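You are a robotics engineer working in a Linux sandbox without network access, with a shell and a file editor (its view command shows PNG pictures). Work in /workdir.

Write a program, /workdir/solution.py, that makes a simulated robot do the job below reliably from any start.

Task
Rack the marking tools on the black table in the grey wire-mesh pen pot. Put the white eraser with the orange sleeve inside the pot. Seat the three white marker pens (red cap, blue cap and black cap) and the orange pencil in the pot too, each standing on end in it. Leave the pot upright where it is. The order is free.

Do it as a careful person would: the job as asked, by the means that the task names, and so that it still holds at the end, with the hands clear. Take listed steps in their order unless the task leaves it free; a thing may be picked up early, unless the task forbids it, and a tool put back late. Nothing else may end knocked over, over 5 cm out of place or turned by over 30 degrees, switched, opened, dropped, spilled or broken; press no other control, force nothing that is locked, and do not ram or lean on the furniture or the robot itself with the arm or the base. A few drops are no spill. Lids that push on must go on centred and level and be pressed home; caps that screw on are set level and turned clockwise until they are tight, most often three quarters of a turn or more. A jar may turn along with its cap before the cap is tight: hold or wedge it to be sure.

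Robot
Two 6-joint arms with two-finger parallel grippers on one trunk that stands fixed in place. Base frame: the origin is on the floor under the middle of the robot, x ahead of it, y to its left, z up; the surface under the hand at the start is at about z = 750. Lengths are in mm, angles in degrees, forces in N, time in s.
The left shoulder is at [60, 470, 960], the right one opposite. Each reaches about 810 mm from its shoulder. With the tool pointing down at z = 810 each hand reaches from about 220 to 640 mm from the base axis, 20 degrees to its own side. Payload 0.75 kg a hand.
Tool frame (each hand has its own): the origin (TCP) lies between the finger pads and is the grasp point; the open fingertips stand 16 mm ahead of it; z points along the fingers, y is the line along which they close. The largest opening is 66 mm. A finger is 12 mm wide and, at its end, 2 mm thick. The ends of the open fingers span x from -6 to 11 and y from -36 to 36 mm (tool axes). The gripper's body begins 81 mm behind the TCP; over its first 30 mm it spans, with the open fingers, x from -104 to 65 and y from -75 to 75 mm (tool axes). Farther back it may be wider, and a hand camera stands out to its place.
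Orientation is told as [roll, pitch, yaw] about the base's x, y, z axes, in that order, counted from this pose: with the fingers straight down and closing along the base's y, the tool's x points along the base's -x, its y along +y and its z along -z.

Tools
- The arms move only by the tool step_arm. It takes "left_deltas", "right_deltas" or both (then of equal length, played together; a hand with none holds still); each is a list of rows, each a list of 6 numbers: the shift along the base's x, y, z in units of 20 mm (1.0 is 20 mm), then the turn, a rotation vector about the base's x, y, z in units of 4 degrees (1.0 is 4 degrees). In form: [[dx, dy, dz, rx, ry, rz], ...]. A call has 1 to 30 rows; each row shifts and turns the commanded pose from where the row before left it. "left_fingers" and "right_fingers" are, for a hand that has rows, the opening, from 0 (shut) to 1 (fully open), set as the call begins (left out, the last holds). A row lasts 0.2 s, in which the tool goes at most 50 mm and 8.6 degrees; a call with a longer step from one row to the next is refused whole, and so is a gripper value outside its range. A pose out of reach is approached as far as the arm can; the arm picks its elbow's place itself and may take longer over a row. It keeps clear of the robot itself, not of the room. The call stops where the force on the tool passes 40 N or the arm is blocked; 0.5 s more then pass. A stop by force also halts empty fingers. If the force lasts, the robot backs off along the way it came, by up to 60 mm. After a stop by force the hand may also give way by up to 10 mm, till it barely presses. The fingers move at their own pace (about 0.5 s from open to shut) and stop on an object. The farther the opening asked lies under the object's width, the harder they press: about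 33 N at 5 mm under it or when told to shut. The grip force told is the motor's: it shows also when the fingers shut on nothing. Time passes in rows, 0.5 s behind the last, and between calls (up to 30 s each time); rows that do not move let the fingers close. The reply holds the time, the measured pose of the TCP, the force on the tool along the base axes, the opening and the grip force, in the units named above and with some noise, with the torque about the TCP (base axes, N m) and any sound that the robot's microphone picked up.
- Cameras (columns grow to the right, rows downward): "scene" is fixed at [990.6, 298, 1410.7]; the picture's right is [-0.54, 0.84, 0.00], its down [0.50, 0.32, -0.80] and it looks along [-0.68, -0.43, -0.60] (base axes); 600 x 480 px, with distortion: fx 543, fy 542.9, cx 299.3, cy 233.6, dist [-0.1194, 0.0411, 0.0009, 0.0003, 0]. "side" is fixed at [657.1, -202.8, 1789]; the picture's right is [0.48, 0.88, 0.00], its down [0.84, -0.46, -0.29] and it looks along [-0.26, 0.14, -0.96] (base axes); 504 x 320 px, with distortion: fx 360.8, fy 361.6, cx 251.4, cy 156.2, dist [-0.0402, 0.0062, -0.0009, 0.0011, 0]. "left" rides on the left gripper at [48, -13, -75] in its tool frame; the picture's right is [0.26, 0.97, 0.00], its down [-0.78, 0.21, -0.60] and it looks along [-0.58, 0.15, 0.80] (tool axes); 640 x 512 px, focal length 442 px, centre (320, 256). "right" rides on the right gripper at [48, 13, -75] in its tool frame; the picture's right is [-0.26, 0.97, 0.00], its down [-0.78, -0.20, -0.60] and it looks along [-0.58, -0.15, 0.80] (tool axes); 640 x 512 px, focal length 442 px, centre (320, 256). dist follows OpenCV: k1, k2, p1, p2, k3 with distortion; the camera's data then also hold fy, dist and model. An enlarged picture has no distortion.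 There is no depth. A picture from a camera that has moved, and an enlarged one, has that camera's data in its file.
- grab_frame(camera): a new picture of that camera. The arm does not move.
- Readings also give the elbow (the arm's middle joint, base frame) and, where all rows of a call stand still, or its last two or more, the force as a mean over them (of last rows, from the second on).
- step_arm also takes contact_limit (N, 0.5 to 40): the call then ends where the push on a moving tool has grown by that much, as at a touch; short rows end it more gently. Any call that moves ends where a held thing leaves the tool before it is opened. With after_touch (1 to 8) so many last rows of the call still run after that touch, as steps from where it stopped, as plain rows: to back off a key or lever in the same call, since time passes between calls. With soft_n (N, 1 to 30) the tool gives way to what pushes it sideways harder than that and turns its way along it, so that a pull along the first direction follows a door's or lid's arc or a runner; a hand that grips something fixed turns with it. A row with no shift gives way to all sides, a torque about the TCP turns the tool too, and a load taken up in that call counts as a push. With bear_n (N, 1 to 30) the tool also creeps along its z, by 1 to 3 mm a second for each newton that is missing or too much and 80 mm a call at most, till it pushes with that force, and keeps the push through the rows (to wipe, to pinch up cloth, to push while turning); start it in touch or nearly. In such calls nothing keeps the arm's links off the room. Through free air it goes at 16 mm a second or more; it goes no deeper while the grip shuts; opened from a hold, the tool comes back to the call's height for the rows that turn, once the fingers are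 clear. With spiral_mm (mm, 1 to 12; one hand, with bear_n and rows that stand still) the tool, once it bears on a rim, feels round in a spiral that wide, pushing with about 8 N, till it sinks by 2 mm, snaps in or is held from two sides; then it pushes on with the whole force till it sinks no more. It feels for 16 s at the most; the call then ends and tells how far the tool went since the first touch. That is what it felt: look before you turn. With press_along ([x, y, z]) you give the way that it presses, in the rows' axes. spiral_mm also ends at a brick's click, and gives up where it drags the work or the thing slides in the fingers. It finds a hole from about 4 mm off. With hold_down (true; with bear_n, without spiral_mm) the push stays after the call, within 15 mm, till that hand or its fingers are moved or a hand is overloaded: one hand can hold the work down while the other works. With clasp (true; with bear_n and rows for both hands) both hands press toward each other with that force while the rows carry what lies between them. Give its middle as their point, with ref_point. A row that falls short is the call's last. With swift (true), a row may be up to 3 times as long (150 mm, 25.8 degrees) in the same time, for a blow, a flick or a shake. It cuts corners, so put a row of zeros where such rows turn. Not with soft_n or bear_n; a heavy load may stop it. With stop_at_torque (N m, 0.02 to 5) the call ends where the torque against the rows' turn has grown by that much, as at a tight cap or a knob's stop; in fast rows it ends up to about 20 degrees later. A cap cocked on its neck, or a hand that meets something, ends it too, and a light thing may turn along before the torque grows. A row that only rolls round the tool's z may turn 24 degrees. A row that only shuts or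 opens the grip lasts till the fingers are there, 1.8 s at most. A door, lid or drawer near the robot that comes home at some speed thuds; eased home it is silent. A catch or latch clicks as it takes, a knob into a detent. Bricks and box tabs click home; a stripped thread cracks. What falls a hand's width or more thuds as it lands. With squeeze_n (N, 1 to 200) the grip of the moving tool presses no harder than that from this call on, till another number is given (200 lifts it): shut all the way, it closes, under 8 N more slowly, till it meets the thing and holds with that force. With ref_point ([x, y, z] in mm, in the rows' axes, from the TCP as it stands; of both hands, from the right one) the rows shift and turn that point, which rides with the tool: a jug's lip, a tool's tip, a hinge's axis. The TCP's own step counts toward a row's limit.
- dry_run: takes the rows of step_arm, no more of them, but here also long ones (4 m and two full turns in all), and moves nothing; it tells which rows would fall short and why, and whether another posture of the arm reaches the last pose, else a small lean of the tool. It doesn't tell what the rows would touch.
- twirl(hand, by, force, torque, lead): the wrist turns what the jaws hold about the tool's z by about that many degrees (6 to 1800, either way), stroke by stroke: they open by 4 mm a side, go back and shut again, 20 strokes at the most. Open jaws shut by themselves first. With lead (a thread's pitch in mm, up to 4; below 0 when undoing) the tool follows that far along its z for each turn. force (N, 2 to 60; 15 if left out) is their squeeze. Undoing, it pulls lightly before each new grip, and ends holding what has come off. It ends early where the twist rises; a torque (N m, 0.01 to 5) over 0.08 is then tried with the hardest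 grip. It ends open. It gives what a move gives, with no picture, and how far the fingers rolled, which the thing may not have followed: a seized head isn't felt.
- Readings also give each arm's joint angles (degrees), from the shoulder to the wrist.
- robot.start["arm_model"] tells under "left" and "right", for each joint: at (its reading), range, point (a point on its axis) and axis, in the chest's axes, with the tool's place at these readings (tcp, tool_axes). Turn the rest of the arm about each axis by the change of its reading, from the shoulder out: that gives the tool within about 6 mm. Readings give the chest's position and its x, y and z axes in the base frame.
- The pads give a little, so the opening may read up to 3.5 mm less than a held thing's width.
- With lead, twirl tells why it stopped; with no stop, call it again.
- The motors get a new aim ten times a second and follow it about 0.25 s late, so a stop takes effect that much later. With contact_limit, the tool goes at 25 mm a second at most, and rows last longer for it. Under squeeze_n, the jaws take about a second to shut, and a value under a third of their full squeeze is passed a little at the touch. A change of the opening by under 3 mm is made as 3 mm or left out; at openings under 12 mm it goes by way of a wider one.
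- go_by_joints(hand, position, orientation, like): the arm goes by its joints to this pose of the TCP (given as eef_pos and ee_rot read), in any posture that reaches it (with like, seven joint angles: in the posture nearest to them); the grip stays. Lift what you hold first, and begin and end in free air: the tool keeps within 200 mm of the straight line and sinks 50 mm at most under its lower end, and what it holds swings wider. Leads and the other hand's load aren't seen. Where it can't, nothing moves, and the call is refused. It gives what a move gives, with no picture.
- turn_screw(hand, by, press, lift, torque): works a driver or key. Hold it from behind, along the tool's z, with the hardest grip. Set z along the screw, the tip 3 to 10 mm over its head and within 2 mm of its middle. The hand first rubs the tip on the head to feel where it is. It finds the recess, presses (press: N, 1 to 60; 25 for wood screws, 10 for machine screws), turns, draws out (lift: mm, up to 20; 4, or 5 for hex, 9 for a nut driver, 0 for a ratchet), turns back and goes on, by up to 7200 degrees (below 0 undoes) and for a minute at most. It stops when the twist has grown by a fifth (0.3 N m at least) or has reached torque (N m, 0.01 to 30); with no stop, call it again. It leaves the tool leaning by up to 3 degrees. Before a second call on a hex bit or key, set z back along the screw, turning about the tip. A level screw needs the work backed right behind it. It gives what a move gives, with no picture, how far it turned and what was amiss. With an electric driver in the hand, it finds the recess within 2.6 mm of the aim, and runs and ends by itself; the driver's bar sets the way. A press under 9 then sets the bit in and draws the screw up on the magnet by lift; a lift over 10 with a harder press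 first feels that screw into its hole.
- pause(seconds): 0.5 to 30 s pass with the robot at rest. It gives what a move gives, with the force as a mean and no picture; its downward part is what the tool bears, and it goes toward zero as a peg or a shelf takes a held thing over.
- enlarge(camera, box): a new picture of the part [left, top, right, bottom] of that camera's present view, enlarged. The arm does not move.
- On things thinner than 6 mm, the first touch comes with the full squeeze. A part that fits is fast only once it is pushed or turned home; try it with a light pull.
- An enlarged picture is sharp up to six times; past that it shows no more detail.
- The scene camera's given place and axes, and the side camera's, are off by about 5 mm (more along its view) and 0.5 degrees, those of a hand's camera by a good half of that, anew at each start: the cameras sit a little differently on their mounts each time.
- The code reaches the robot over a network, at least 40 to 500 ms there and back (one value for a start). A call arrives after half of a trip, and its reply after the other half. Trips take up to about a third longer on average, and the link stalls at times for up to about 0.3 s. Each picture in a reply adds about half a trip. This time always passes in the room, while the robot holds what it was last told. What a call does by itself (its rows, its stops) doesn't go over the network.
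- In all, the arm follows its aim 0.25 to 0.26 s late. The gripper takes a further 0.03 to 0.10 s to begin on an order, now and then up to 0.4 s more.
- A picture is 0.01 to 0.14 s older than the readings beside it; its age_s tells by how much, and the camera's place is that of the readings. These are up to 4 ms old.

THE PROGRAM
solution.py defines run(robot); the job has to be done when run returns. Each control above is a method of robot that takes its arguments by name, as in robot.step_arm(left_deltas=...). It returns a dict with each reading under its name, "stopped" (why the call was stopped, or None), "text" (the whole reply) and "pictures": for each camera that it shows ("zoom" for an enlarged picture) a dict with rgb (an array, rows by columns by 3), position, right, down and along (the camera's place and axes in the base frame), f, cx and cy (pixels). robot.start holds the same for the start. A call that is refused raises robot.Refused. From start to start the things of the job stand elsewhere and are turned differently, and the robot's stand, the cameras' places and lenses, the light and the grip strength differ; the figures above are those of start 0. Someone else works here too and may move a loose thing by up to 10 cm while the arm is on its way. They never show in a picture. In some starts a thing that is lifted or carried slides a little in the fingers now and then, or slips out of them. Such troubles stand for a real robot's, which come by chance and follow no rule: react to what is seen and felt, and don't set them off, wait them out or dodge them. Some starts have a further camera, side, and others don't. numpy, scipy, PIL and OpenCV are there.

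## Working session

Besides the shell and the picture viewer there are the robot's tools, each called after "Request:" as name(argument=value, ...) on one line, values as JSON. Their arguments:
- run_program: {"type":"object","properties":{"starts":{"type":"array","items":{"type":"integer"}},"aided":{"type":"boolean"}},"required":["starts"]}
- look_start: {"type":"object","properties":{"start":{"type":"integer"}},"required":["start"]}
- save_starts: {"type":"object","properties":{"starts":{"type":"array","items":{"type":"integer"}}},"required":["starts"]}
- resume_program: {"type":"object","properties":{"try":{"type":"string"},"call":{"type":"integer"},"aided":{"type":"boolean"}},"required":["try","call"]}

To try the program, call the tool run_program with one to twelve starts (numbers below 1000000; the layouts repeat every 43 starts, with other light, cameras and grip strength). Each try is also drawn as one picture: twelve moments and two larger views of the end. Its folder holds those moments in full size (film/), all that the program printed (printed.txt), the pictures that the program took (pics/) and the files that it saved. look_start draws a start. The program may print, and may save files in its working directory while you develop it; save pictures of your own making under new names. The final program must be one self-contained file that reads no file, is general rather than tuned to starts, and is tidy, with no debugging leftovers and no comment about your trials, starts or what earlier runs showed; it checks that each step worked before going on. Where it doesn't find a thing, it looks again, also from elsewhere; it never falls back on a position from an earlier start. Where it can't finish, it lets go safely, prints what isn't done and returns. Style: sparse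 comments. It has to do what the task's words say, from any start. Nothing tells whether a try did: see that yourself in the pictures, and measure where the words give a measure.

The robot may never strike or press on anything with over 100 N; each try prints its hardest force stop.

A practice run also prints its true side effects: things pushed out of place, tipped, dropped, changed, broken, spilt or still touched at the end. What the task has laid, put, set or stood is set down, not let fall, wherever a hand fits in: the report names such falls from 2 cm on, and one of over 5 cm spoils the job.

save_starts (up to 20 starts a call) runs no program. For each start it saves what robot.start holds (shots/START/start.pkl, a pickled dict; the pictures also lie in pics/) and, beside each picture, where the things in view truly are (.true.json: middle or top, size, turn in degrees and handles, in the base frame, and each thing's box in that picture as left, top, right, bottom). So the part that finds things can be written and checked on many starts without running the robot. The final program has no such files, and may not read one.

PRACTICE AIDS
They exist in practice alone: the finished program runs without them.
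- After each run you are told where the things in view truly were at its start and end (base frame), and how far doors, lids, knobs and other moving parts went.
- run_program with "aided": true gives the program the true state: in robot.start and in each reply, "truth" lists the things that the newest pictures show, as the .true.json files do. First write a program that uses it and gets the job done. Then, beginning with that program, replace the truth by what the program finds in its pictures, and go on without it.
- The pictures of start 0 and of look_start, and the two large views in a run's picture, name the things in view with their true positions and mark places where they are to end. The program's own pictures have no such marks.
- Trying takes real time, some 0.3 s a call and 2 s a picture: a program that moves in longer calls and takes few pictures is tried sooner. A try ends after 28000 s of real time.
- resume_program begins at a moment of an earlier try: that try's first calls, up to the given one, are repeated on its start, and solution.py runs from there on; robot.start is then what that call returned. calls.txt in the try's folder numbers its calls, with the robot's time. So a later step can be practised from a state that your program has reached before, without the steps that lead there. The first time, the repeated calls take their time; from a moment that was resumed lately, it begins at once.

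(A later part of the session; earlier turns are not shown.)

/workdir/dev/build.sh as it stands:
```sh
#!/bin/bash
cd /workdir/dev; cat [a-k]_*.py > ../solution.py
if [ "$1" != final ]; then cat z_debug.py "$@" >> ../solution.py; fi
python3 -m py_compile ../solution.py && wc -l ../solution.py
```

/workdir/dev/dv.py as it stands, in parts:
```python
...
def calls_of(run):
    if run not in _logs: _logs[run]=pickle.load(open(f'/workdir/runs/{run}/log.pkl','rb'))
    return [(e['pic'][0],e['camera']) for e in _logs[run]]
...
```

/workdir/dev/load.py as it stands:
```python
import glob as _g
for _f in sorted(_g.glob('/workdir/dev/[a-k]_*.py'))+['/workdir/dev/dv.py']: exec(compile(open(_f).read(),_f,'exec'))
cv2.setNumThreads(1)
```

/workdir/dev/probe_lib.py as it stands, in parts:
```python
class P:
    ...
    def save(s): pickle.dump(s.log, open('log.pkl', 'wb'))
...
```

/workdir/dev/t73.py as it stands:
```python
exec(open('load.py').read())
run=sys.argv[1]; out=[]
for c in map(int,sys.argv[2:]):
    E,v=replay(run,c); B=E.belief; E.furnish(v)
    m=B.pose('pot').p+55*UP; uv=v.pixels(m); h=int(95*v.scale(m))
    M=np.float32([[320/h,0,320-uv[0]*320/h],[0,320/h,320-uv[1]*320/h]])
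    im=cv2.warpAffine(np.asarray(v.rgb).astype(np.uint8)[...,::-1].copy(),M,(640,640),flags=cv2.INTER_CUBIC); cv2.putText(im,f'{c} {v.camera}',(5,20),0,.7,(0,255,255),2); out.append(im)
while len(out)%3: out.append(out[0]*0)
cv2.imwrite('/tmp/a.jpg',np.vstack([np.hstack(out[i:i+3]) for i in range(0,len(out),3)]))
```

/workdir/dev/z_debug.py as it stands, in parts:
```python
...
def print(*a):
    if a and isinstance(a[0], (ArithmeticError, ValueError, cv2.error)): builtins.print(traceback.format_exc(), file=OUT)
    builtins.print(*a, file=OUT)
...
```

Request:
run_program(starts=[752737,91959,682640,210637,41945,15831,342351,128546,943481,661266,164155,554167])

```text
start 752737: the program ran to its end; ended at 535 s after 261 calls; force stops 0; side effects: none; picture: runs/037_start752737/film.png
truly, at the start (base frame, mm): eraser middle [537.0, -218.0, 756.0], turned 128.0 degrees; pen pot middle [455.0, 41.0, 799.0], turned -165.0 degrees; marker pen middle [589.0, 213.0, 759.0], turned -51.0 degrees; marker pen middle [295.0, 225.0, 759.0], turned 8.0 degrees; marker pen middle [421.0, -145.0, 759.0], turned -123.0 degrees; orange pencil middle [291.0, -14.0, 753.0], turned 55.0 degrees; white tailor's chalk middle [330.0, -150.0, 753.0], turned -90.0 degrees
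truly, at the end (base frame, mm): eraser middle [469.0, 54.0, 785.0], turned -130.0 degrees; pen pot middle [455.0, 41.0, 799.0], turned -165.0 degrees; marker pen middle [472.0, 26.0, 821.0], turned -110.0 degrees; marker pen middle [449.0, 21.0, 821.0], turned 18.0 degrees; marker pen middle [445.0, 57.0, 821.0], turned -107.0 degrees; orange pencil middle [428.0, 47.0, 818.0], turned 150.0 degrees; white tailor's chalk middle [330.0, -150.0, 753.0], turned -90.0 degrees
the black marker isn't where it was | cpu 69 calls 261 pictures 79 attempts {'eraser': 2, 'pencil': 1, 'red

start 91959: the program ran to its end; ended at 618 s after 326 calls; force stops 0; side effects: none; picture: runs/037_start91959/film.png
truly, at the start (base frame, mm): eraser middle [482.0, -11.0, 756.0], turned -5.0 degrees; pen pot middle [573.0, 90.0, 799.0], turned -107.0 degrees; marker pen middle [540.0, 286.0, 759.0], turned -56.0 degrees; marker pen middle [276.0, 299.0, 759.0], turned -137.0 degrees; marker pen middle [351.0, -230.0, 759.0], turned 24.0 degrees; orange pencil middle [373.0, 79.0, 753.0], turned -40.0 degrees; white tailor's chalk middle [300.0, -109.0, 753.0], turned -90.0 degrees
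truly, at the end (base frame, mm): eraser middle [592.0, 81.0, 785.0], turned 108.0 degrees; pen pot middle [573.0, 90.0, 799.0], turned -107.0 degrees; marker pen middle [588.0, 107.0, 821.0], turned -81.0 degrees; marker pen middle [571.0, 71.0, 821.0], turned -5.0 degrees; marker pen middle [552.0, 95.0, 821.0], turned -20.0 degrees; orange pencil middle [562.0, 113.0, 817.0], turned -63.0 degrees
cpu 79 calls 326 pictures 97 attempts {'eraser': 2, 'pencil': 2, 'red

start 682640: the program ran to its end; ended at 700 s after 318 calls; force stops 1, the hardest at 40 N; side effects: none; picture: runs/037_start682640/film.png
truly, at the start (base frame, mm): eraser middle [503.0, -232.0, 756.0], turned 2.0 degrees; pen pot middle [493.0, 43.0, 799.0], turned -88.0 degrees; marker pen middle [594.0, 123.0, 759.0], turned 13.0 degrees; marker pen middle [325.0, 87.0, 759.0], turned 5.0 degrees; marker pen middle [462.0, -130.0, 759.0], turned -63.0 degrees; orange pencil middle [235.0, -177.0, 753.0], turned -87.0 degrees; white tailor's chalk middle [300.0, -269.0, 753.0], turned -90.0 degrees
truly, at the end (base frame, mm): eraser middle [510.0, 56.0, 785.0], turned 143.0 degrees; pen pot middle [493.0, 43.0, 799.0], turned -88.0 degrees; marker pen middle [514.0, 32.0, 821.0], turned -117.0 degrees; marker pen middle [492.0, 24.0, 821.0], turned 3.0 degrees; marker pen middle [488.0, 63.0, 821.0], turned 18.0 degrees; orange pencil middle [473.0, 35.0, 815.0], turned 26.0 degrees; white tailor's chalk middle [300.0, -269.0, 753.0], turned -90.0 degrees
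cpu 88 calls 318 pictures 96 attempts {'eraser': 2, 'pencil': 2, 'red

start 210637: the program ran to its end; ended at 577 s after 292 calls; force stops 0; side effects: none; picture: runs/037_start210637/film.png
truly, at the start (base frame, mm): eraser middle [488.0, -127.0, 756.0], turned -162.0 degrees; pen pot middle [519.0, 162.0, 799.0], turned -10.0 degrees; marker pen middle [632.0, 258.0, 759.0], turned -23.0 degrees; marker pen middle [252.0, 142.0, 759.0], turned -101.0 degrees; marker pen middle [464.0, -232.0, 759.0], turned -136.0 degrees; orange pencil middle [339.0, -11.0, 753.0], turned 114.0 degrees; white tailor's chalk middle [300.0, -129.0, 753.0], turned -90.0 degrees
truly, at the end (base frame, mm): eraser middle [540.0, 168.0, 785.0], turned -46.0 degrees; pen pot middle [519.0, 161.0, 799.0], turned -9.0 degrees; marker pen middle [535.0, 145.0, 821.0], turned -108.0 degrees; marker pen middle [511.0, 146.0, 821.0], turned -8.0 degrees; marker pen middle [506.0, 174.0, 821.0], turned -101.0 degrees; orange pencil middle [540.0, 178.0, 817.0], turned -15.0 degrees; white tailor's chalk middle [300.0, -129.0, 753.0], turned -90.0 degrees
cpu 80 calls 292 pictures 89 attempts {'eraser': 2, 'pencil': 1, 'red

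start 41945: the program ran to its end; ended at 696 s after 352 calls; force stops 0; side effects: none; picture: runs/037_start41945/film.png
truly, at the start (base frame, mm): eraser middle [529.0, -32.0, 756.0], turned -76.0 degrees; pen pot middle [581.0, 128.0, 799.0], turned -154.0 degrees; marker pen middle [712.0, 240.0, 759.0], turned 177.0 degrees; marker pen middle [443.0, 317.0, 759.0], turned -129.0 degrees; marker pen middle [588.0, -51.0, 759.0], turned -103.0 degrees; orange pencil middle [381.0, 46.0, 753.0], turned 20.0 degrees; white tailor's chalk middle [386.0, -100.0, 753.0], turned -90.0 degrees
truly, at the end (base frame, mm): eraser middle [591.0, 118.0, 785.0], turned 54.0 degrees; pen pot middle [580.0, 127.0, 799.0], turned -154.0 degrees; marker pen middle [596.0, 142.0, 821.0], turned -126.0 degrees; marker pen middle [572.0, 109.0, 821.0], turned -6.0 degrees; marker pen middle [561.0, 134.0, 821.0], turned -62.0 degrees; orange pencil middle [578.0, 153.0, 817.0], turned -91.0 degrees
[113] TEXT ['stopped in row 7 (left hand): the held thing left the too | the left arm stopped: stopped in row 7 (left hand): the held thing lef | cpu 78 calls 352 pictures 105 attempts {'eraser': 2, 'pencil': 1, 'red

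start 15831: the program ran to its end; ended at 538 s after 291 calls; force stops 1, the hardest at 40 N; side effects: none; picture: runs/037_start15831/film.png
truly, at the start (base frame, mm): eraser middle [383.0, 111.0, 756.0], turned -160.0 degrees; pen pot middle [532.0, 161.0, 799.0], turned 104.0 degrees; marker pen middle [414.0, 331.0, 759.0], turned -91.0 degrees; marker pen middle [281.0, 327.0, 759.0], turned -84.0 degrees; marker pen middle [403.0, -124.0, 759.0], turned -112.0 degrees; orange pencil middle [373.0, 196.0, 753.0], turned -143.0 degrees; white tailor's chalk middle [250.0, -39.0, 753.0], turned -90.0 degrees
truly, at the end (base frame, mm): eraser middle [537.0, 158.0, 785.0], turned 130.0 degrees; pen pot middle [532.0, 161.0, 799.0], turned 104.0 degrees; marker pen middle [544.0, 183.0, 821.0], turned -4.0 degrees; marker pen middle [525.0, 140.0, 821.0], turned 1.0 degrees; marker pen middle [516.0, 176.0, 821.0], turned 5.0 degrees; orange pencil middle [507.0, 169.0, 817.0], turned 130.0 degrees; narrow cloth offcut middle [615.0, -379.0, 751.0], its own corners [[545.0, -325.0, 751.0], [599.0, -428.0, 752.0], [682.0, -399.0, 750.0], [684.0, -345.0, 762.0]], 100% lying open
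cpu 58 calls 291 pictures 83 attempts {'eraser': 2, 'pencil': 1, 'red

start 342351: the program ran to its end; ended at 637 s after 339 calls; force stops 1, the hardest at 40 N; side effects: none; picture: runs/037_start342351/film.png
truly, at the start (base frame, mm): eraser middle [504.0, -201.0, 756.0], turned 49.0 degrees; pen pot middle [484.0, 72.0, 799.0], turned -63.0 degrees; marker pen middle [602.0, 208.0, 759.0], turned 113.0 degrees; marker pen middle [406.0, 292.0, 759.0], turned 141.0 degrees; marker pen middle [428.0, -249.0, 759.0], turned -98.0 degrees; orange pencil middle [296.0, -51.0, 753.0], turned 172.0 degrees; white tailor's chalk middle [300.0, -166.0, 753.0], turned -90.0 degrees
truly, at the end (base frame, mm): eraser middle [482.0, 52.0, 785.0], turned 170.0 degrees; pen pot middle [484.0, 72.0, 799.0], turned -63.0 degrees; marker pen middle [502.0, 63.0, 821.0], turned -12.0 degrees; marker pen middle [498.0, 91.0, 821.0], turned -129.0 degrees; marker pen middle [463.0, 74.0, 821.0], turned 31.0 degrees; orange pencil middle [470.0, 54.0, 810.0], turned 139.0 degrees; white tailor's chalk middle [300.0, -166.0, 753.0], turned -90.0 degrees
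the blue marker isn't where it was | cpu 94 calls 339 pictures 105 attempts {'eraser': 3, 'pencil': 1, 'red

start 128546: the program ran to its end; ended at 573 s after 255 calls; force stops 0; side effects: none; picture: runs/037_start128546/film.png
truly, at the start (base frame, mm): eraser middle [537.0, -352.0, 756.0], turned 154.0 degrees; pen pot middle [500.0, -124.0, 799.0], turned -90.0 degrees; marker pen middle [587.0, 99.0, 759.0], turned 98.0 degrees; marker pen middle [423.0, -25.0, 759.0], turned -12.0 degrees; marker pen middle [421.0, -214.0, 759.0], turned -84.0 degrees; orange pencil middle [328.0, -264.0, 753.0], turned 163.0 degrees; white tailor's chalk middle [350.0, -324.0, 753.0], turned -90.0 degrees; narrow cloth offcut middle [715.0, -329.0, 751.0], its own corners [[645.0, -275.0, 751.0], [699.0, -378.0, 752.0], [782.0, -349.0, 750.0], [784.0, -295.0, 762.0]], 100% lying open; curl of ravelled yarn middle [752.0, -303.0, 755.0], its own corners [[753.0, -291.0, 753.0], [739.0, -304.0, 751.0], [748.0, -314.0, 755.0], [770.0, -305.0, 760.0]], 100% lying open
truly, at the end (base frame, mm): eraser middle [501.0, -118.0, 785.0], turned -30.0 degrees; pen pot middle [500.0, -124.0, 799.0], turned -90.0 degrees; marker pen middle [518.0, -126.0, 821.0], turned -30.0 degrees; marker pen middle [504.0, -145.0, 821.0], turned 57.0 degrees; marker pen middle [477.0, -134.0, 821.0], turned -29.0 degrees; orange pencil middle [492.0, -106.0, 809.0], turned -149.0 degrees; white tailor's chalk middle [350.0, -324.0, 753.0], turned -90.0 degrees
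cpu 56 calls 255 pictures 78 attempts {'eraser': 2, 'pencil': 1, 'red

start 943481: the program ran to its end; ended at 514 s after 264 calls; force stops 0; side effects: none; picture: runs/037_start943481/film.png
truly, at the start (base frame, mm): eraser middle [493.0, -52.0, 756.0], turned 73.0 degrees; pen pot middle [580.0, 186.0, 799.0], turned 9.0 degrees; marker pen middle [501.0, 277.0, 759.0], turned 176.0 degrees; marker pen middle [278.0, 375.0, 759.0], turned 104.0 degrees; marker pen middle [332.0, 67.0, 759.0], turned 17.0 degrees; orange pencil middle [340.0, 150.0, 753.0], turned 17.0 degrees; white tailor's chalk middle [300.0, -1.0, 753.0], turned -90.0 degrees
truly, at the end (base frame, mm): eraser middle [592.0, 170.0, 785.0], turned -156.0 degrees; pen pot middle [580.0, 186.0, 799.0], turned 9.0 degrees; marker pen middle [602.0, 193.0, 821.0], turned 3.0 degrees; marker pen middle [579.0, 206.0, 821.0], turned -6.0 degrees; marker pen middle [565.0, 173.0, 821.0], turned 4.0 degrees; orange pencil middle [556.0, 198.0, 818.0], turned 149.0 degrees
the pencil isn't where it was | cpu 56 calls 264 pictures 77 attempts {'eraser': 2, 'pencil': 2, 'red

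start 661266: the program ran to its end; ended at 621 s after 304 calls; force stops 0; side effects: none; picture: runs/037_start661266/film.png
truly, at the start (base frame, mm): eraser middle [546.0, 49.0, 756.0], turned 2.0 degrees; pen pot middle [398.0, 105.0, 799.0], turned -177.0 degrees; marker pen middle [564.0, 326.0, 759.0], turned 149.0 degrees; marker pen middle [337.0, 368.0, 759.0], turned -119.0 degrees; marker pen middle [438.0, -59.0, 759.0], turned -172.0 degrees; orange pencil middle [272.0, 147.0, 753.0], turned -11.0 degrees; white tailor's chalk middle [250.0, 20.0, 753.0], turned -90.0 degrees
truly, at the end (base frame, mm): eraser middle [405.0, 120.0, 785.0], turned -75.0 degrees; pen pot middle [398.0, 105.0, 799.0], turned -177.0 degrees; marker pen middle [410.0, 87.0, 821.0], turned -118.0 degrees; marker pen middle [400.0, 112.0, 815.0], turned -108.0 degrees; marker pen middle [384.0, 122.0, 821.0], turned 19.0 degrees; orange pencil middle [384.0, 88.0, 815.0], turned -78.0 degrees
the eraser isn't where it was | cpu 85 calls 304 pictures 96 attempts {'eraser': 3, 'pencil': 2, 'red

start 164155: the program ran to its end; ended at 580 s after 317 calls; force stops 0; side effects: none; picture: runs/037_start164155/film.png
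truly, at the start (base frame, mm): eraser middle [505.0, -91.0, 756.0], turned -133.0 degrees; pen pot middle [529.0, 111.0, 799.0], turned 92.0 degrees; marker pen middle [587.0, 240.0, 759.0], turned -20.0 degrees; marker pen middle [352.0, 368.0, 759.0], turned 111.0 degrees; marker pen middle [452.0, -188.0, 759.0], turned -149.0 degrees; orange pencil middle [374.0, 82.0, 753.0], turned -150.0 degrees; white tailor's chalk middle [335.0, -100.0, 753.0], turned -90.0 degrees
truly, at the end (base frame, mm): eraser middle [536.0, 93.0, 785.0], turned 80.0 degrees; pen pot middle [529.0, 111.0, 799.0], turned 92.0 degrees; marker pen middle [551.0, 116.0, 821.0], turned -106.0 degrees; marker pen middle [533.0, 132.0, 821.0], turned -55.0 degrees; marker pen middle [515.0, 94.0, 821.0], turned 71.0 degrees; orange pencil middle [504.0, 121.0, 818.0], turned 163.0 degrees
cpu 70 calls 317 pictures 93 attempts {'eraser': 3, 'pencil': 1, 'red

start 554167: the program ran to its end; ended at 638 s after 277 calls; force stops 1, the hardest at 40 N; side effects: none; picture: runs/037_start554167/film.png
truly, at the start (base frame, mm): eraser middle [532.0, -206.0, 756.0], turned 94.0 degrees; pen pot middle [500.0, -78.0, 799.0], turned -90.0 degrees; marker pen middle [556.0, 125.0, 759.0], turned -73.0 degrees; marker pen middle [421.0, 152.0, 759.0], turned 62.0 degrees; marker pen middle [532.0, -315.0, 759.0], turned -41.0 degrees; orange pencil middle [373.0, -144.0, 753.0], turned 62.0 degrees; white tailor's chalk middle [350.0, -278.0, 753.0], turned -90.0 degrees; narrow cloth offcut middle [715.0, -329.0, 751.0], its own corners [[645.0, -275.0, 751.0], [699.0, -378.0, 752.0], [782.0, -349.0, 750.0], [784.0, -295.0, 762.0]], 100% lying open
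truly, at the end (base frame, mm): eraser middle [505.0, -75.0, 785.0], turned 125.0 degrees; pen pot middle [500.0, -78.0, 799.0], turned -90.0 degrees; marker pen middle [495.0, -58.0, 821.0], turned -36.0 degrees; marker pen middle [521.0, -91.0, 821.0], turned 80.0 degrees; marker pen middle [487.0, -85.0, 821.0], turned 8.0 degrees; orange pencil middle [510.0, -102.0, 817.0], turned 115.0 degrees; white tailor's chalk middle [350.0, -278.0, 753.0], turned -90.0 degrees
cpu 58 calls 277 pictures 75 attempts {'eraser': 2, 'pencil': 1, 'red
```

```bash
cd /workdir/runs/037_start661266 && ls film | tail -4 && python3 - <<'EOF'
from PIL import Image
im=Image.open('film.png'); w,h=im.size
im.crop((0,600,w,h)).resize((1920,600),Image.LANCZOS).save('/tmp/e.png')
EOF
grep -E "^lower|=====" dbg.txt | cut -c1-140; cd /workdir/dev; python3 - <<'EOF'
exec(open('load.py').read())
print(calls_of('037_start661266')[-6:])
EOF
```

```text
08_350s.png
09_434s.png
10_537s.png
11_621s.png
===== eraser
===== eraser
lower stand cost 1.6 foot [540. 120. 750.] top [540. 120. 812.] az -105
===== eraser
lower pot cost 1.4 foot [11.6  3.1  0.2] top [11.6  3.1 62.2] az 14
===== red marker
lower pot cost 0.0 foot [ 12.5 -17.5   0.5] top [ 12.5 -17.5 135.5] az -120
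===== blue marker
lower pot cost 0.0 foot [-10.  -12.5   0.9] top [-10.  -12.5 135.9] az -15
===== black marker
lower pot cost 5.3 foot [-12.5  20.   14.6] top [-12.5  20.  149.6] az 15
===== pencil
lower lay cost 0.6 foot [481.7 287.1 753.6] top [358.3 252.9 753.6] az -165
===== pencil
lower pot cost 0.3 foot [-17.5   0.    0.7] top [-26.4 -15.4 127.5] az -9
[(291, 'left'), (292, 'left'), (293, 'scene'), (301, 'left'), (302, 'scene'), (304, 'scene')]
```

View /tmp/e.png

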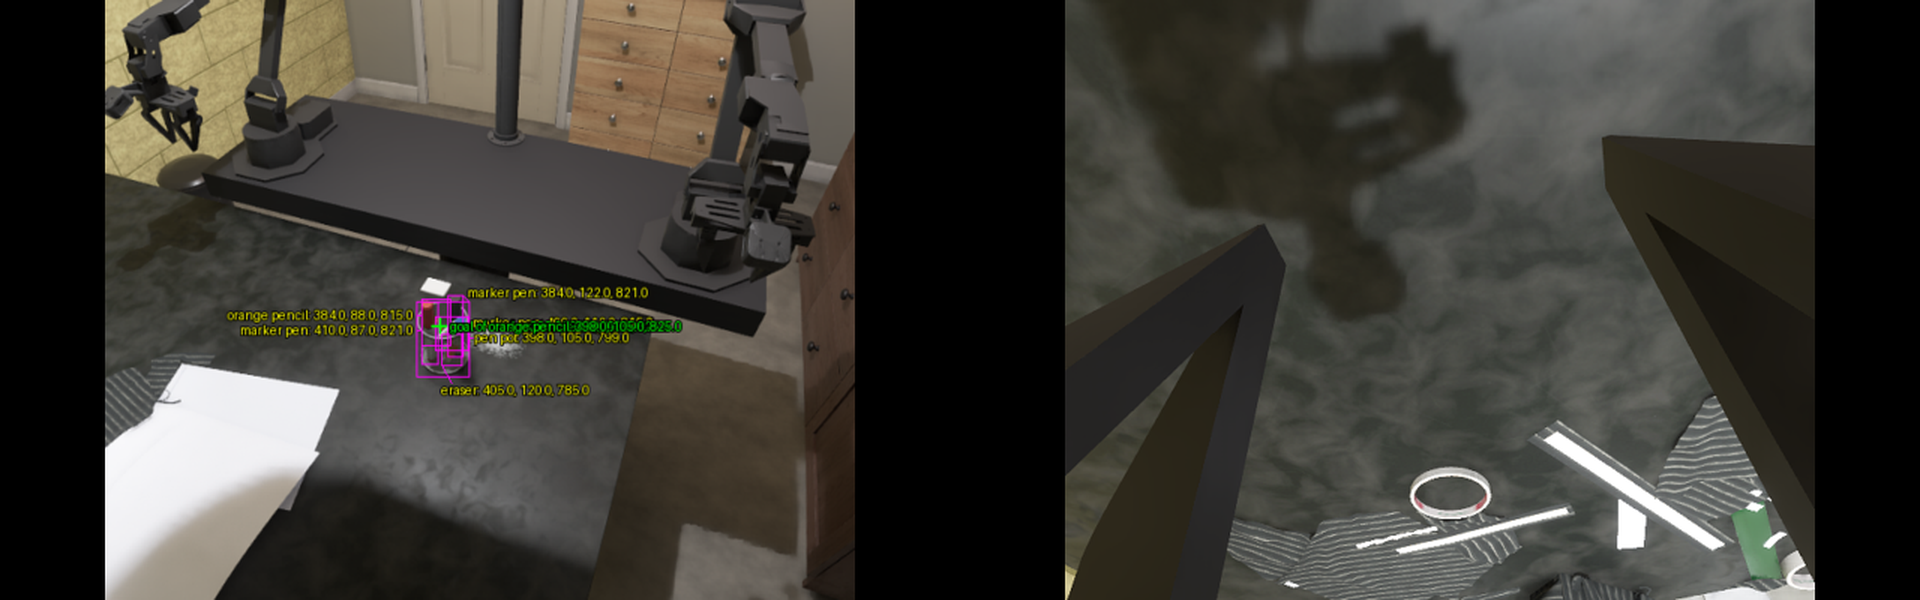

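```bash
cd /workdir/dev && python3 t73.py 037_start661266 301 302 304
```

```text
(no output)
```

View /tmp/a.jpg

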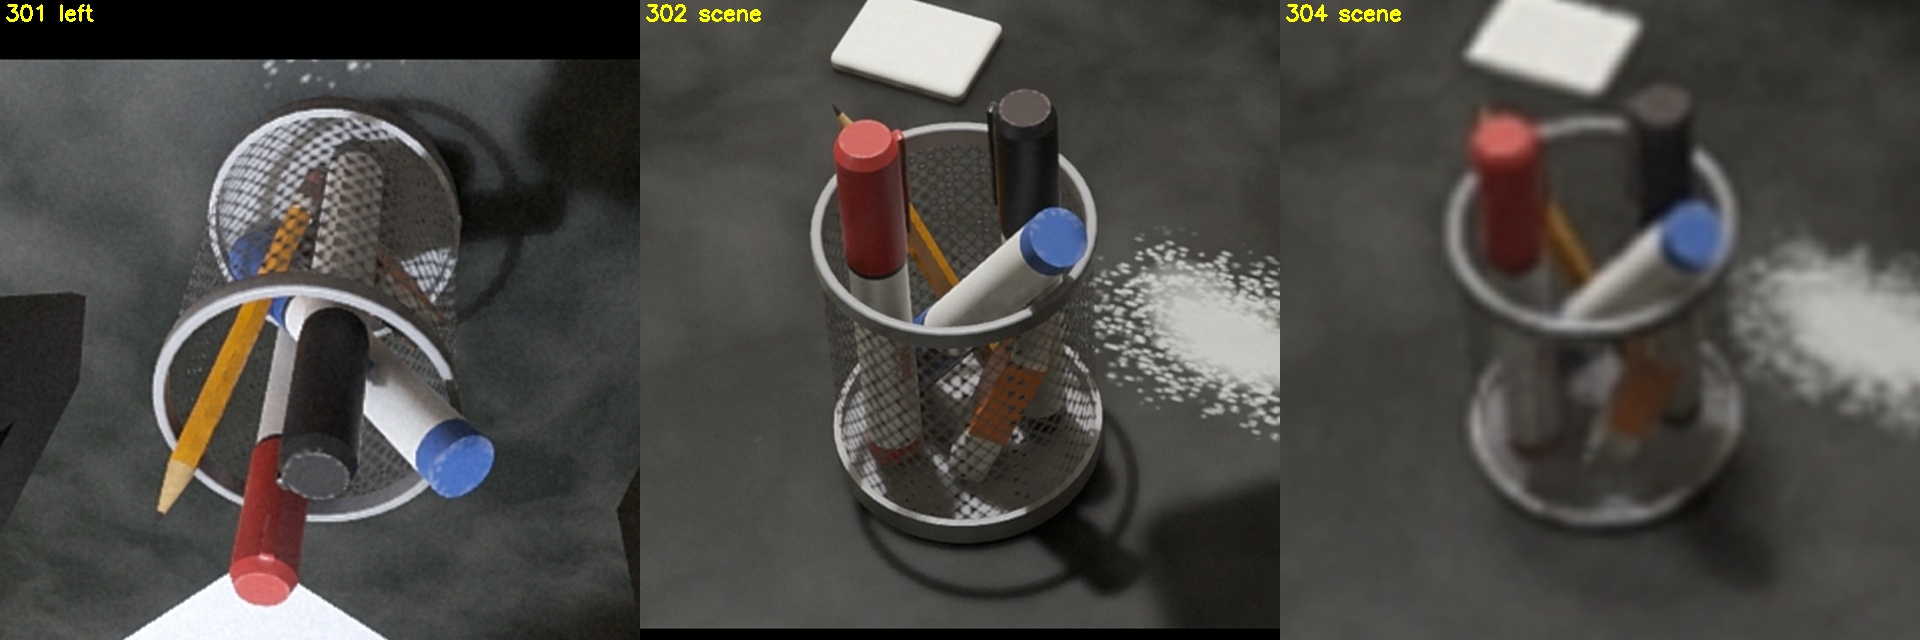

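```bash
cd /workdir/dev && mkdir -p old/v27 && cp [a-k]_*.py old/v27/ && ./build.sh final && awk 'length>120{print FILENAME": "FNR": "length}' ../solution.py; python3 -m pyflakes ../solution.py 2>&1 | head; python3 - <<'EOF'
import ast,re,collections
src=open('/workdir/solution.py').read(); t=ast.parse(src)
words=collections.Counter(re.findall(r'[A-Za-z_]\w*',src))
names=set()
for n in ast.walk(t):
    if isinstance(n,(ast.FunctionDef,ast.ClassDef)): names.add(n.name)
    if isinstance(n,ast.Name) and isinstance(n.ctx,ast.Store): names.add(n.id)
    if isinstance(n,ast.Attribute) and isinstance(n.ctx,ast.Store): names.add(n.attr)
    if isinstance(n,(ast.Import,ast.ImportFrom)):
        for a in n.names: names.add(a.asname or a.name)
print('used once:',[n for n in names if words[n]<2])
for f in ast.walk(t):
    if isinstance(f,ast.FunctionDef):
        st={n.id for n in ast.walk(f) if isinstance(n,ast.Name) and isinstance(n.ctx,ast.Store)}|{a.arg for a in f.args.args}
        ld={n.id for n in ast.walk(f) if isinstance(n,ast.Name) and isinstance(n.ctx,ast.Load)}
        u=st-ld-{'_','self'}
        if u: print(f.name,u)
EOF
grep -nE "open\(|pickle|truth|start [0-9]|trial|debug|TODO|time\." ../solution.py; grep -n "#" ../solution.py | cut -c1-160
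```

```text
2351 ../solution.py
python3.13: No module named pyflakes
used once: ['__matmul__']
outline {'eye'}
104:# ---------------------------------------------------------------- pictures
190:# ---------------------------------------------------------------- shapes
191:# An outline is a table of rows: point, tangent, outward direction, layer, weight, ridge width.
250:    # Boxes: from, to, half width, half height, layer, and the ends that belong to them.
446:# Cross sections of a finger: tool z, least and greatest x, inner and outer face from the gap's side.
462:# ---------------------------------------------------------------- searching the table
728:# ---------------------------------------------------------------- arm geometry
810:# ---------------------------------------------------------------- what is known
812:# Joint offsets, base shift, give of the joints under load, and the camera's seat on the hand.
947:# ---------------------------------------------------------------- moving
1091:# ---------------------------------------------------------------- looking
1485:# ---------------------------------------------------------------- planning
1491:# Tilts, leans and skews of the tool on a lying thing.
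1894:# ---------------------------------------------------------------- the job
2209:            # Short of the floor, the cap may be resting on the rim.
```

```bash
cd /workdir/dev && cat a_geom.py b_view.py d_search.py
```

```text
"""Racks the eraser, the three markers and the pencil in the pen pot.

Things are found by fitting their outlines to the pictures, and the same fits tell how the soft arms truly stand.
Each thing is taken by one end, turned upright and lowered along a free line to the pot's floor."""

import copy
import itertools
import math

import cv2
import numpy as np
from scipy.spatial.distance import cdist
from scipy.spatial.transform import Rotation

TABLE = 750.0
UP = np.array([0.0, 0.0, 1.0])
DOWN = np.diag([-1.0, 1.0, -1.0])
HANDS = ("left", "right")
rad = math.radians
norm = np.linalg.norm


def vec(*values):
    return np.array(values, float)


def unit(v):
    return v / (norm(v, axis=-1, keepdims=True) + 1e-12)


def rot_y(a):
    c, s = math.cos(a), math.sin(a)
    return np.array([[c, 0, s], [0, 1, 0], [-s, 0, c]])


def rot_z(a):
    c, s = math.cos(a), math.sin(a)
    return np.array([[c, -s, 0], [s, c, 0], [0, 0, 1]])


def rot_of(v):
    return cv2.Rodrigues(np.asarray(v, float))[0]


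def turn_of(R):
    v = vec(R[2, 1] - R[1, 2], R[0, 2] - R[2, 0], R[1, 0] - R[0, 1]) / 2
    s, c = math.sqrt(v @ v), (R[0, 0] + R[1, 1] + R[2, 2] - 1) / 2
    return v * math.atan2(s, c) / max(s, 1e-15) if c > -0.9 else Rotation.from_matrix(R).as_rotvec()


def turn_between(a, b):
    axis = np.cross(a, b)
    return unit(axis) * math.atan2(norm(axis), a @ b)


def heading(v):
    return math.atan2(v[1], v[0])


def bearing(a):
    return vec(math.cos(a), math.sin(a), 0)


def grid(reach, step):
    t = np.arange(-round(reach / step), round(reach / step) + 1) * step
    return np.stack(np.meshgrid(t, t), -1).reshape(-1, 2)


def spread(*values):
    """The covariance of a pose from its standard deviations in mm and degrees."""
    return np.diag(np.maximum(np.r_[values[:3], np.radians(values[3:])], 1e-4) ** 2)


class Pose:
    def __init__(self, p=(0, 0, 0), R=None):
        self.p = np.array(p, float)
        self.R = np.eye(3) if R is None else R

    def __matmul__(self, other):
        return Pose(self.p + self.R @ other.p, self.R @ other.R)

    def __call__(self, points):
        return np.asarray(points, float) @ self.R.T + self.p

    def inv(self):
        return Pose(-self.R.T @ self.p, self.R.T)

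    def moved(self, shift, turn=None):
        return Pose(self.p + shift, self.R if turn is None else rot_of(turn) @ self.R)

    def minus(self, other):
        return np.r_[self.p - other.p, turn_of(self.R @ other.R.T)]

    def toward(self, other, share):
        d = other.minus(self) * share
        return self.moved(d[:3], d[3:])


def differs(a, b, shift, degrees):
    d = a.minus(b)
    return norm(d[:3]) > shift or norm(d[3:]) > rad(degrees)


# ---------------------------------------------------------------- pictures

WHITE, GREY, RED, BLUE, ORANGE, DARK = range(6)
BRIGHT = 95


def layers_of(rgb):
    r, g, b = cv2.split(rgb)
    grey = (r + g + b) / 3
    return np.stack([np.minimum(np.minimum(r, g), b), grey, r - np.maximum(g, b), b - r,
                     np.minimum(r, 1.3 * g) - b, -np.maximum(np.maximum(r, g), b)])


def sample(image, uv):
    flat = uv.reshape(-1, uv.shape[-2], 2).astype(np.float32) if uv.ndim > 2 else uv[None].astype(np.float32)
    out = cv2.remap(image, flat, None, cv2.INTER_LINEAR, borderMode=cv2.BORDER_REPLICATE)
    return out.reshape(uv.shape[:-1] + image.shape[2:])


def behind(eye, points, balls):
    centres, rays = balls[:, :3] - eye, points - eye
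    along = unit(rays) @ centres.T
    inside = balls[:, 3] ** 2 - (centres ** 2).sum(1) + along ** 2
    return ((inside > 0) & (along > 0) & (along < norm(rays, axis=1)[:, None] - 2)).any(1)


class View:
    def __init__(self, picture, camera):
        self.camera = camera
        self.rgb = np.asarray(picture["rgb"])[..., :3].astype(np.float32)
        axes = np.c_[picture["right"], picture["down"], picture["along"]]
        self.told = self.pose = Pose(picture["position"], Rotation.from_matrix(axes).as_matrix())
        self.f = vec(picture["f"], picture.get("fy", picture["f"]))
        self.c = vec(picture["cx"], picture["cy"])
        self.dist = picture.get("dist")
        self.size = vec(self.rgb.shape[1], self.rgb.shape[0])
        self.clear = np.ones(self.rgb.shape[:2], np.float32)
        self.clear[[0, 1, -2, -1]] = 0
        self.clear[:, [0, 1, -2, -1]] = 0
        self.blockers = {}
        self.cache = {}

    def pixels(self, points):
        d = (np.asarray(points) - self.pose.p) @ self.pose.R
        xy = np.clip(d[..., :2] / np.maximum(d[..., 2:], 1.0), -4, 4)
        if self.dist is not None:
            k1, k2, p1, p2, k3 = self.dist
            x, y = xy[..., 0], xy[..., 1]
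            r = np.minimum(x * x + y * y, 1.2)
            g = 1 + r * (k1 + r * (k2 + r * k3))
            xy = np.stack([x * g + 2 * p1 * x * y + p2 * (r + 2 * x * x),
                           y * g + p1 * (r + 2 * y * y) + 2 * p2 * x * y], -1)
        return xy * self.f + self.c

    def scale(self, points):
        """Pixels to the millimetre."""
        return self.f[0] / np.maximum((points - self.pose.p) @ self.pose.R[:, 2], 20.0)

    def shows(self, uv):
        return sample(self.clear, uv) > 0.9

    def blocked(self, points, name):
        """Which points lie behind the balls that stand for other things."""
        balls = [b for owner, b in self.blockers.items() if owner != name]
        return behind(self.pose.p, points, np.vstack(balls)) if balls else np.zeros(len(points), bool)

    def layers(self, blur):
        if blur not in self.cache:
            self.cache[blur] = layers_of(cv2.GaussianBlur(self.rgb, (0, 0), blur))
        return self.cache[blur]

    def hide(self, points, margin=3):
        uv = np.clip(self.pixels(points), -3000, 3000)
        hull = cv2.convexHull(uv.round().astype(np.int32))
        cv2.fillConvexPoly(self.clear, hull, 0)
        cv2.polylines(self.clear, [hull], True, 0, 2 * margin + 1)

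    def without(self, things):
        """The same view with these things, each a set of balls, blanked out."""
        view = copy.copy(self)
        view.clear = self.clear.copy()
        for balls in things:
            view.hide(np.vstack([balls[:, :3] + (balls[:, 3:] + 3) * way for way in np.r_[np.eye(3), -np.eye(3)]]), 2)
        return view


# ---------------------------------------------------------------- searching the table

AREA_MIDDLE, AREA_HALF = vec(480, 0), vec(350, 680)
HANDY_MIDDLE, HANDY_HALF = vec(465, 0), vec(255, 440)
CELL = 2.0


def plan_view(view, centre, half, z):
    """The picture laid on the level z, in a box about centre."""
    x, y = (c + np.arange(-int(h / CELL), int(h / CELL) + 1) * CELL for c, h in zip(centre, half))
    points = np.stack(np.broadcast_arrays(x[None], y[:, None], z), -1)
    uv = view.pixels(points)
    zoom = view.scale(np.r_[centre, z]) * CELL
    rgb = cv2.GaussianBlur(view.rgb, (0, 0), min(0.4 * zoom, 2)) if zoom > 1.5 else view.rgb
    seen = view.shows(uv) & ((points - view.pose.p) @ view.pose.R[:, 2] > 30)
    return sample(rgb, uv), seen, points[..., :2]


def pot_places(view, centre, half, count):
    total = 0
    for z, share in ((97.6, 1.0), (10.8, 0.6)):
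        rgb, seen, points = plan_view(view, centre, half + 50, TABLE + z)
        level = np.log(rgb.mean(2) + 12)
        thin = cv2.morphologyEx(level, cv2.MORPH_TOPHAT, np.ones((7, 7), np.uint8))
        r = np.hypot(*grid(50, CELL).T).reshape(51, 51)
        ring, beside = np.exp(-((r - 39.3) / 1.8) ** 2), np.exp(-((r - 47) / 2.5) ** 2)
        kernel = (ring / ring.sum() - beside / beside.sum()).astype(np.float32)
        total = total + share * cv2.filter2D(np.minimum(thin, 0.45) * seen, -1, kernel)
    total, points, out = total[25:-25, 25:-25], points[25:-25, 25:-25], []
    for _ in range(count):
        at = points[np.unravel_index(np.argmax(total), total.shape)]
        out.append(lying("pot", *at, 0))
        total[norm(points - at, axis=-1) < 14] = -9
    return out


class Turned:
    """Plan views turned so that things at one angle lie along their rows."""

    def __init__(self, maps, degrees):
        h, w = maps[0].shape
        c, s = abs(math.cos(rad(degrees))), abs(math.sin(rad(degrees)))
        size = (int(w * c + h * s), int(w * s + h * c))
        self.warp = cv2.getRotationMatrix2D((w / 2, h / 2), degrees, 1)
        self.warp[:, 2] += (size[0] - w) / 2, (size[1] - h) / 2
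        self.maps = [cv2.warpAffine(m, self.warp, size, borderMode=cv2.BORDER_REPLICATE) for m in maps]
        self.size, self.means, self.way = (w, h), {}, 1

    def box(self, layer, x, length, width, y=0):
        key = layer, int(length / CELL) | 1, int(width / CELL) | 1
        if key not in self.means:
            self.means[key] = cv2.blur(self.maps[layer], key[1:])
        return np.roll(self.means[key], (-round(y / CELL), -round(self.way * x / CELL)), (0, 1))

    def stripe(self, layer, x, length, width, beside, full):
        out = np.maximum(self.box(layer, x, length, width, beside), self.box(layer, x, length, width, -beside))
        return np.minimum((self.box(layer, x, length, width) - out) / full, 1)

    def likeness(self, name):
        box, stripe = self.box, self.stripe
        if name == "pencil":
            parts = [stripe(ORANGE, x, 22, 2, 10, 0.6) for x in (-37, -12, 12, 37)]
            beyond = np.maximum(box(ORANGE, 70, 12, 2), box(ORANGE, -62, 12, 2))
            score = 0.5 * np.min(parts, 0) + 0.5 * np.mean(parts, 0) - 0.2 * beyond
        else:
            barrel = np.sort([stripe(WHITE, x, 24, 6, 18, 0.7) for x in (-45, -20, 4)], 0)
            steps = [box(WHITE, on, 14, 6) - box(WHITE, off, 14, 6) for on, off in ((8, 30), (-49, -69))]
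            score = 0.3 * barrel[0] + 0.18 * barrel[1] + 0.12 * barrel[2] + 0.4 * np.minimum(np.min(steps, 0), 1)
            cap = stripe(CAPS[name], 44, 38, 6, 18, 1.0 if name == "black marker" else 0.5)
            on_paper = np.min([box(WHITE, x, 24, 6) for x in (-45, -20, 4)], 0) - math.log(BRIGHT)
            score = np.maximum(score, 0.7 * np.minimum(cap, 4 * on_paper))
            if name == "black marker":
                tints = [stripe(layer, x, 34, 6, 18, 0.4) for layer in (RED, BLUE) for x in (44, -85)]
                score -= 0.5 * np.maximum(np.max(tints, 0), 0)
            else:
                score = np.minimum(0.5 * (score + cap), 2 * cap)
        return cv2.warpAffine(score, self.warp, self.size, flags=cv2.WARP_INVERSE_MAP | cv2.INTER_LINEAR)


def lying_places(view, names, centre, half, count):
    rgb, seen, points = plan_view(view, centre, half + 90, TABLE + 7)
    if not seen.any():
        return {name: [] for name in names}
    stack = layers_of(rgb)
    level = stack[GREY] + 25
    maps = [np.log(stack[WHITE] + 15), np.log(level), *(stack[[RED, BLUE, ORANGE]] / level), -np.log(level)]
    maps = [np.where(seen, m, np.median(m[seen])).astype(np.float32) for m in maps]
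    best = {name: (np.full(seen.shape, -9, np.float32), np.zeros(seen.shape)) for name in names}
    for degrees in range(0, 180, 5):
        turned = Turned(maps, degrees)
        for turned.way in (1, -1):
            for name, (top, yaw) in best.items():
                score = turned.likeness(name)
                yaw[score > top] = rad(degrees) + (turned.way < 0) * math.pi
                np.maximum(top, score, out=top)
    out = {name: [] for name in names}
    for name, (top, yaw) in best.items():
        top, yaw, at = (a[45:-45, 45:-45] for a in (top, yaw, points))
        for _ in range(count):
            k = np.unravel_index(np.argmax(top), top.shape)
            if top[k] > 0.15:
                out[name].append(lying(name, *at[k], yaw[k]))
            offset = np.abs((at - at[k]) @ rot_z(yaw[k])[:2, :2])
            top[(offset[..., 0] < 0.5 * SHAPES[name].length) & (offset[..., 1] < 14)] = -9
    return out


def eraser_places(view, centre, half, count):
    """For each patch of orange, the best few ways in which the eraser may rest there."""
    rgb, seen, points = plan_view(view, centre, half, TABLE + 10)
    stack = layers_of(rgb)
    orange = (stack[ORANGE] / (stack[GREY] + 25) * seen).clip(0, 0.6)
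    ground = cv2.morphologyEx(orange, cv2.MORPH_OPEN, np.ones((23, 23)))
    patch = cv2.blur(cv2.erode(orange, np.ones((3, 3))), (7, 7)) - ground
    postures = (np.eye(3), rot_of((math.pi / 2, 0, 0)), rot_y(math.pi / 2), rot_y(-math.pi / 2))
    shifts, out = ((0, 0, 0), (4, 0, 0), (-4, 0, 0), (0, 4, 0), (0, -4, 0)), []
    for _ in range(count):
        k = np.unravel_index(np.argmax(patch), patch.shape)
        near = norm(points - points[k], axis=-1) < 36
        if patch[k] > 0.08:
            middle = np.average(points[near], 0, np.minimum(orange[near], 0.9 * patch[k]) ** 4)
            ray = vec(*middle, TABLE + 10) - view.pose.p
            out.append([])
            for posture in postures:
                guesses = [resting("eraser", Pose(R=rot_z(yaw) @ posture)) for yaw in np.radians(np.arange(0, 360, 12))]
                sleeves = [guess(vec(-11.5, 0, 0)) for guess in guesses]
                guesses = [guess.moved(view.pose.p + ray * (sleeve[2] - view.pose.p[2]) / ray[2] - sleeve + shift)
                           for guess, sleeve in zip(guesses, sleeves) for shift in shifts]
                out[-1] += sorted(guesses, key=lambda guess: -agreement([view], "eraser", guess, 2.5))[:2]
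        patch[near] = -9
    return out


def twin(name, pose):
    """The pose end for end that is easily mistaken for this one."""
    return pose @ Pose(({"black marker": -41.0, "pencil": -1.5, "eraser": -23.0}[name], 0, 0), rot_z(math.pi))


def strip(view, pose, x0, x1, ys, name=None):
    """Colours along lines beside a thing's axis; with its name, only where nothing is in front."""
    side = unit(np.cross(pose.R[:, 0], pose.p - view.pose.p))
    points = pose.p + np.linspace(x0, x1, 12)[None, :, None] * pose.R[:, 0] + ys[:, None, None] * side
    uv = view.pixels(points)
    seen = view.shows(uv).all(0) & (not name or ~view.blocked(points.mean(0), name))
    return sample(view.rgb, uv)[:, seen] if seen.sum() > 5 else None


def right_way_round(view, name, pose):
    """Positive as far as the view speaks for this pose rather than its twin."""
    marks = []
    for option in (pose, twin(name, pose)):
        if name == "pencil":
            ends = [strip(view, option, *x, np.linspace(-1.5, 1.5, 3), name) for x in ((46, 55), (-56, -49))]
            if any(end is None for end in ends):
                return 0.0
            warmth = [(end[..., 0] - end[..., 2]).mean() / (end.mean() + 25) for end in ends]
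            marks.append(4 * (warmth[0] - warmth[1]))
        else:
            cap = strip(view, option, 30, 60, np.arange(-13, 13.1, 1), name)
            if cap is None:
                return 0.0
            level = np.log(cap.mean(2) + 8)
            level -= level.mean(0)
            profile = level.mean(1, keepdims=True)
            marks.append(math.log((profile.std() + 0.02) / ((level - profile).std() + 0.03)))
    return (marks[0] - marks[1]) * (1 - (unit(pose.p - view.pose.p) @ pose.R[:, 0]) ** 2)


def settle(view, name, pose, doubt=0.0):
    """Fits a thing that rests on the table; doubt is how far off the camera's height may be."""
    tilt = doubt / 2.5
    pose = refine([view], name, pose, spread(6, 6, doubt, tilt, tilt, 0 if name == "pot" else 6))
    return Trace(view, name, pose).match(), pose


def slide(view, name, pose, doubt=0.0):
    """Like settle, but first moves a lying thing along its length, about which its long edges tell nothing."""
    best = settle(view, name, pose, doubt)
    if name == "pot" or on_end(pose):
        return best
    options = [best[1] @ Pose((x, 0, 0)) for x in range(-22, 23, 2) if abs(x) > 2]
    other = settle(view, name, max(options, key=lambda option: agreement([view], name, option, 1.2)), doubt)
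    return other if other[0] > best[0] + 0.04 else best


def search(view, names, centre=None, reach=0, doubt=0.0, count=3):
    """For each name, the places on the table where it may be, as (match, pose), best first."""
    centre, half = (AREA_MIDDLE, AREA_HALF) if centre is None else (centre[:2], vec(reach, reach))
    pens = [name for name in names if name not in ("pot", "eraser")]
    places = lying_places(view, pens, centre, half, count) if pens else {}
    for name in pens:
        if name == "pencil":
            variants = [Pose((x, 0, 0)) for x in (-8, 0, 8)]
        else:
            variants = [Pose(), Pose((88, 0, 0), rot_z(math.pi))]
        places[name] = [[pose @ variant for variant in variants] for pose in places[name]]
    if "pot" in names:
        places["pot"] = [[pose] for pose in pot_places(view, centre, half, count)]
    if "eraser" in names:
        places["eraser"] = eraser_places(view, centre, half + 30, count + 1)
    out = {}
    for name, groups in places.items():
        out[name] = []
        for group in groups:
            fits = [settle(view, name, pose, doubt) for pose in group]
            pose = max(fits, key=lambda entry: entry[0] + 0.07 * (entry[1].R[2, 2] > 0.7))[1]
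            match, pose = slide(view, name, pose, doubt)
            if name in ("pencil", "black marker") and right_way_round(view, name, pose) < 0:
                match, pose = settle(view, name, twin(name, pose), doubt)
            remote = (np.abs(pose.p[:2] - HANDY_MIDDLE) - HANDY_HALF).max()
            out[name].append((match - np.clip(remote / 150, 0, 0.2), pose))
        out[name].sort(key=lambda entry: -entry[0])
    return out


def agreement(views, name, pose, tolerance=0.0):
    """The match over several views, each counting as far as it has the thing in sight."""
    total, weight = 0.0, 0.0
    for view in views:
        trace, reach = Trace(view, name, pose), float(np.clip(tolerance * view.scale(pose.p), 1.5, 7))
        share = min(trace.in_sight(), 0.6)
        total += share * trace.match(reach, 0.8 if reach < 2.5 else 1.6 if reach < 5 else 3.0)
        weight += share
    return total / max(weight, 0.3)


def support(views, name, pose):
    """Grows with the match and with the length of outline that the views confirm."""
    return 2 * agreement(views, name, pose) + sum(np.dot(*Trace(view, name, pose).votes()) for view in views) / 10


def pursue(views, name, guesses, cov, allowed=lambda pose: True):
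    """Tries guessed poses on the views and fits the best few; the first guess is favoured."""
    scores = np.array([agreement(views, name, pose, 2.2) for pose in guesses])
    tips = np.array([pose(np.diag(SHAPES[name].half)[:2]).ravel() for pose in guesses])
    best, k = (-1.0, guesses[0]), 0
    for attempt in range(min(7, len(guesses))):
        pose = refine(views, name, guesses[k], cov)
        score = agreement(views, name, pose)
        if score > best[0] + (0.06 if best[0] > 0 and attempt else 0) and allowed(pose):
            best = (score, pose)
        scores[norm(tips - tips[k], axis=1) < 5] = -9
        k = np.argmax(scores)
    return best


def clutter_of(view, things):
    """Plan maps of where the table is bare, and of where something bright lies that is none of these things."""
    rgb, seen, points = plan_view(view, AREA_MIDDLE, AREA_HALF, TABLE + 4)
    level = np.log(cv2.GaussianBlur(rgb, (0, 0), 1.0).mean(2) + 15)
    usual = np.median(level[seen & (np.abs(points - (430, 0)) < (150, 400)).all(2)])
    ground = np.minimum(cv2.morphologyEx(level, cv2.MORPH_OPEN, np.ones((31, 31), np.uint8)), usual + 0.35)
    bright = (level - ground > 0.6) & plan_view(view.without(things), AREA_MIDDLE, AREA_HALF, TABLE + 4)[1]
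    return seen & ~bright, cv2.morphologyEx(bright.astype(np.uint8), cv2.MORPH_OPEN, np.ones((3, 3))) > 0


class Margin:
    """How far points lie inside the marked part of a plan map."""

    def __init__(self, marked):
        self.depth = CELL * np.minimum(cv2.distanceTransform(marked.astype(np.uint8), cv2.DIST_L2, 3), 99)

    def __call__(self, points):
        return sample(self.depth, (points[..., :2] - AREA_MIDDLE + AREA_HALF) / CELL)
```

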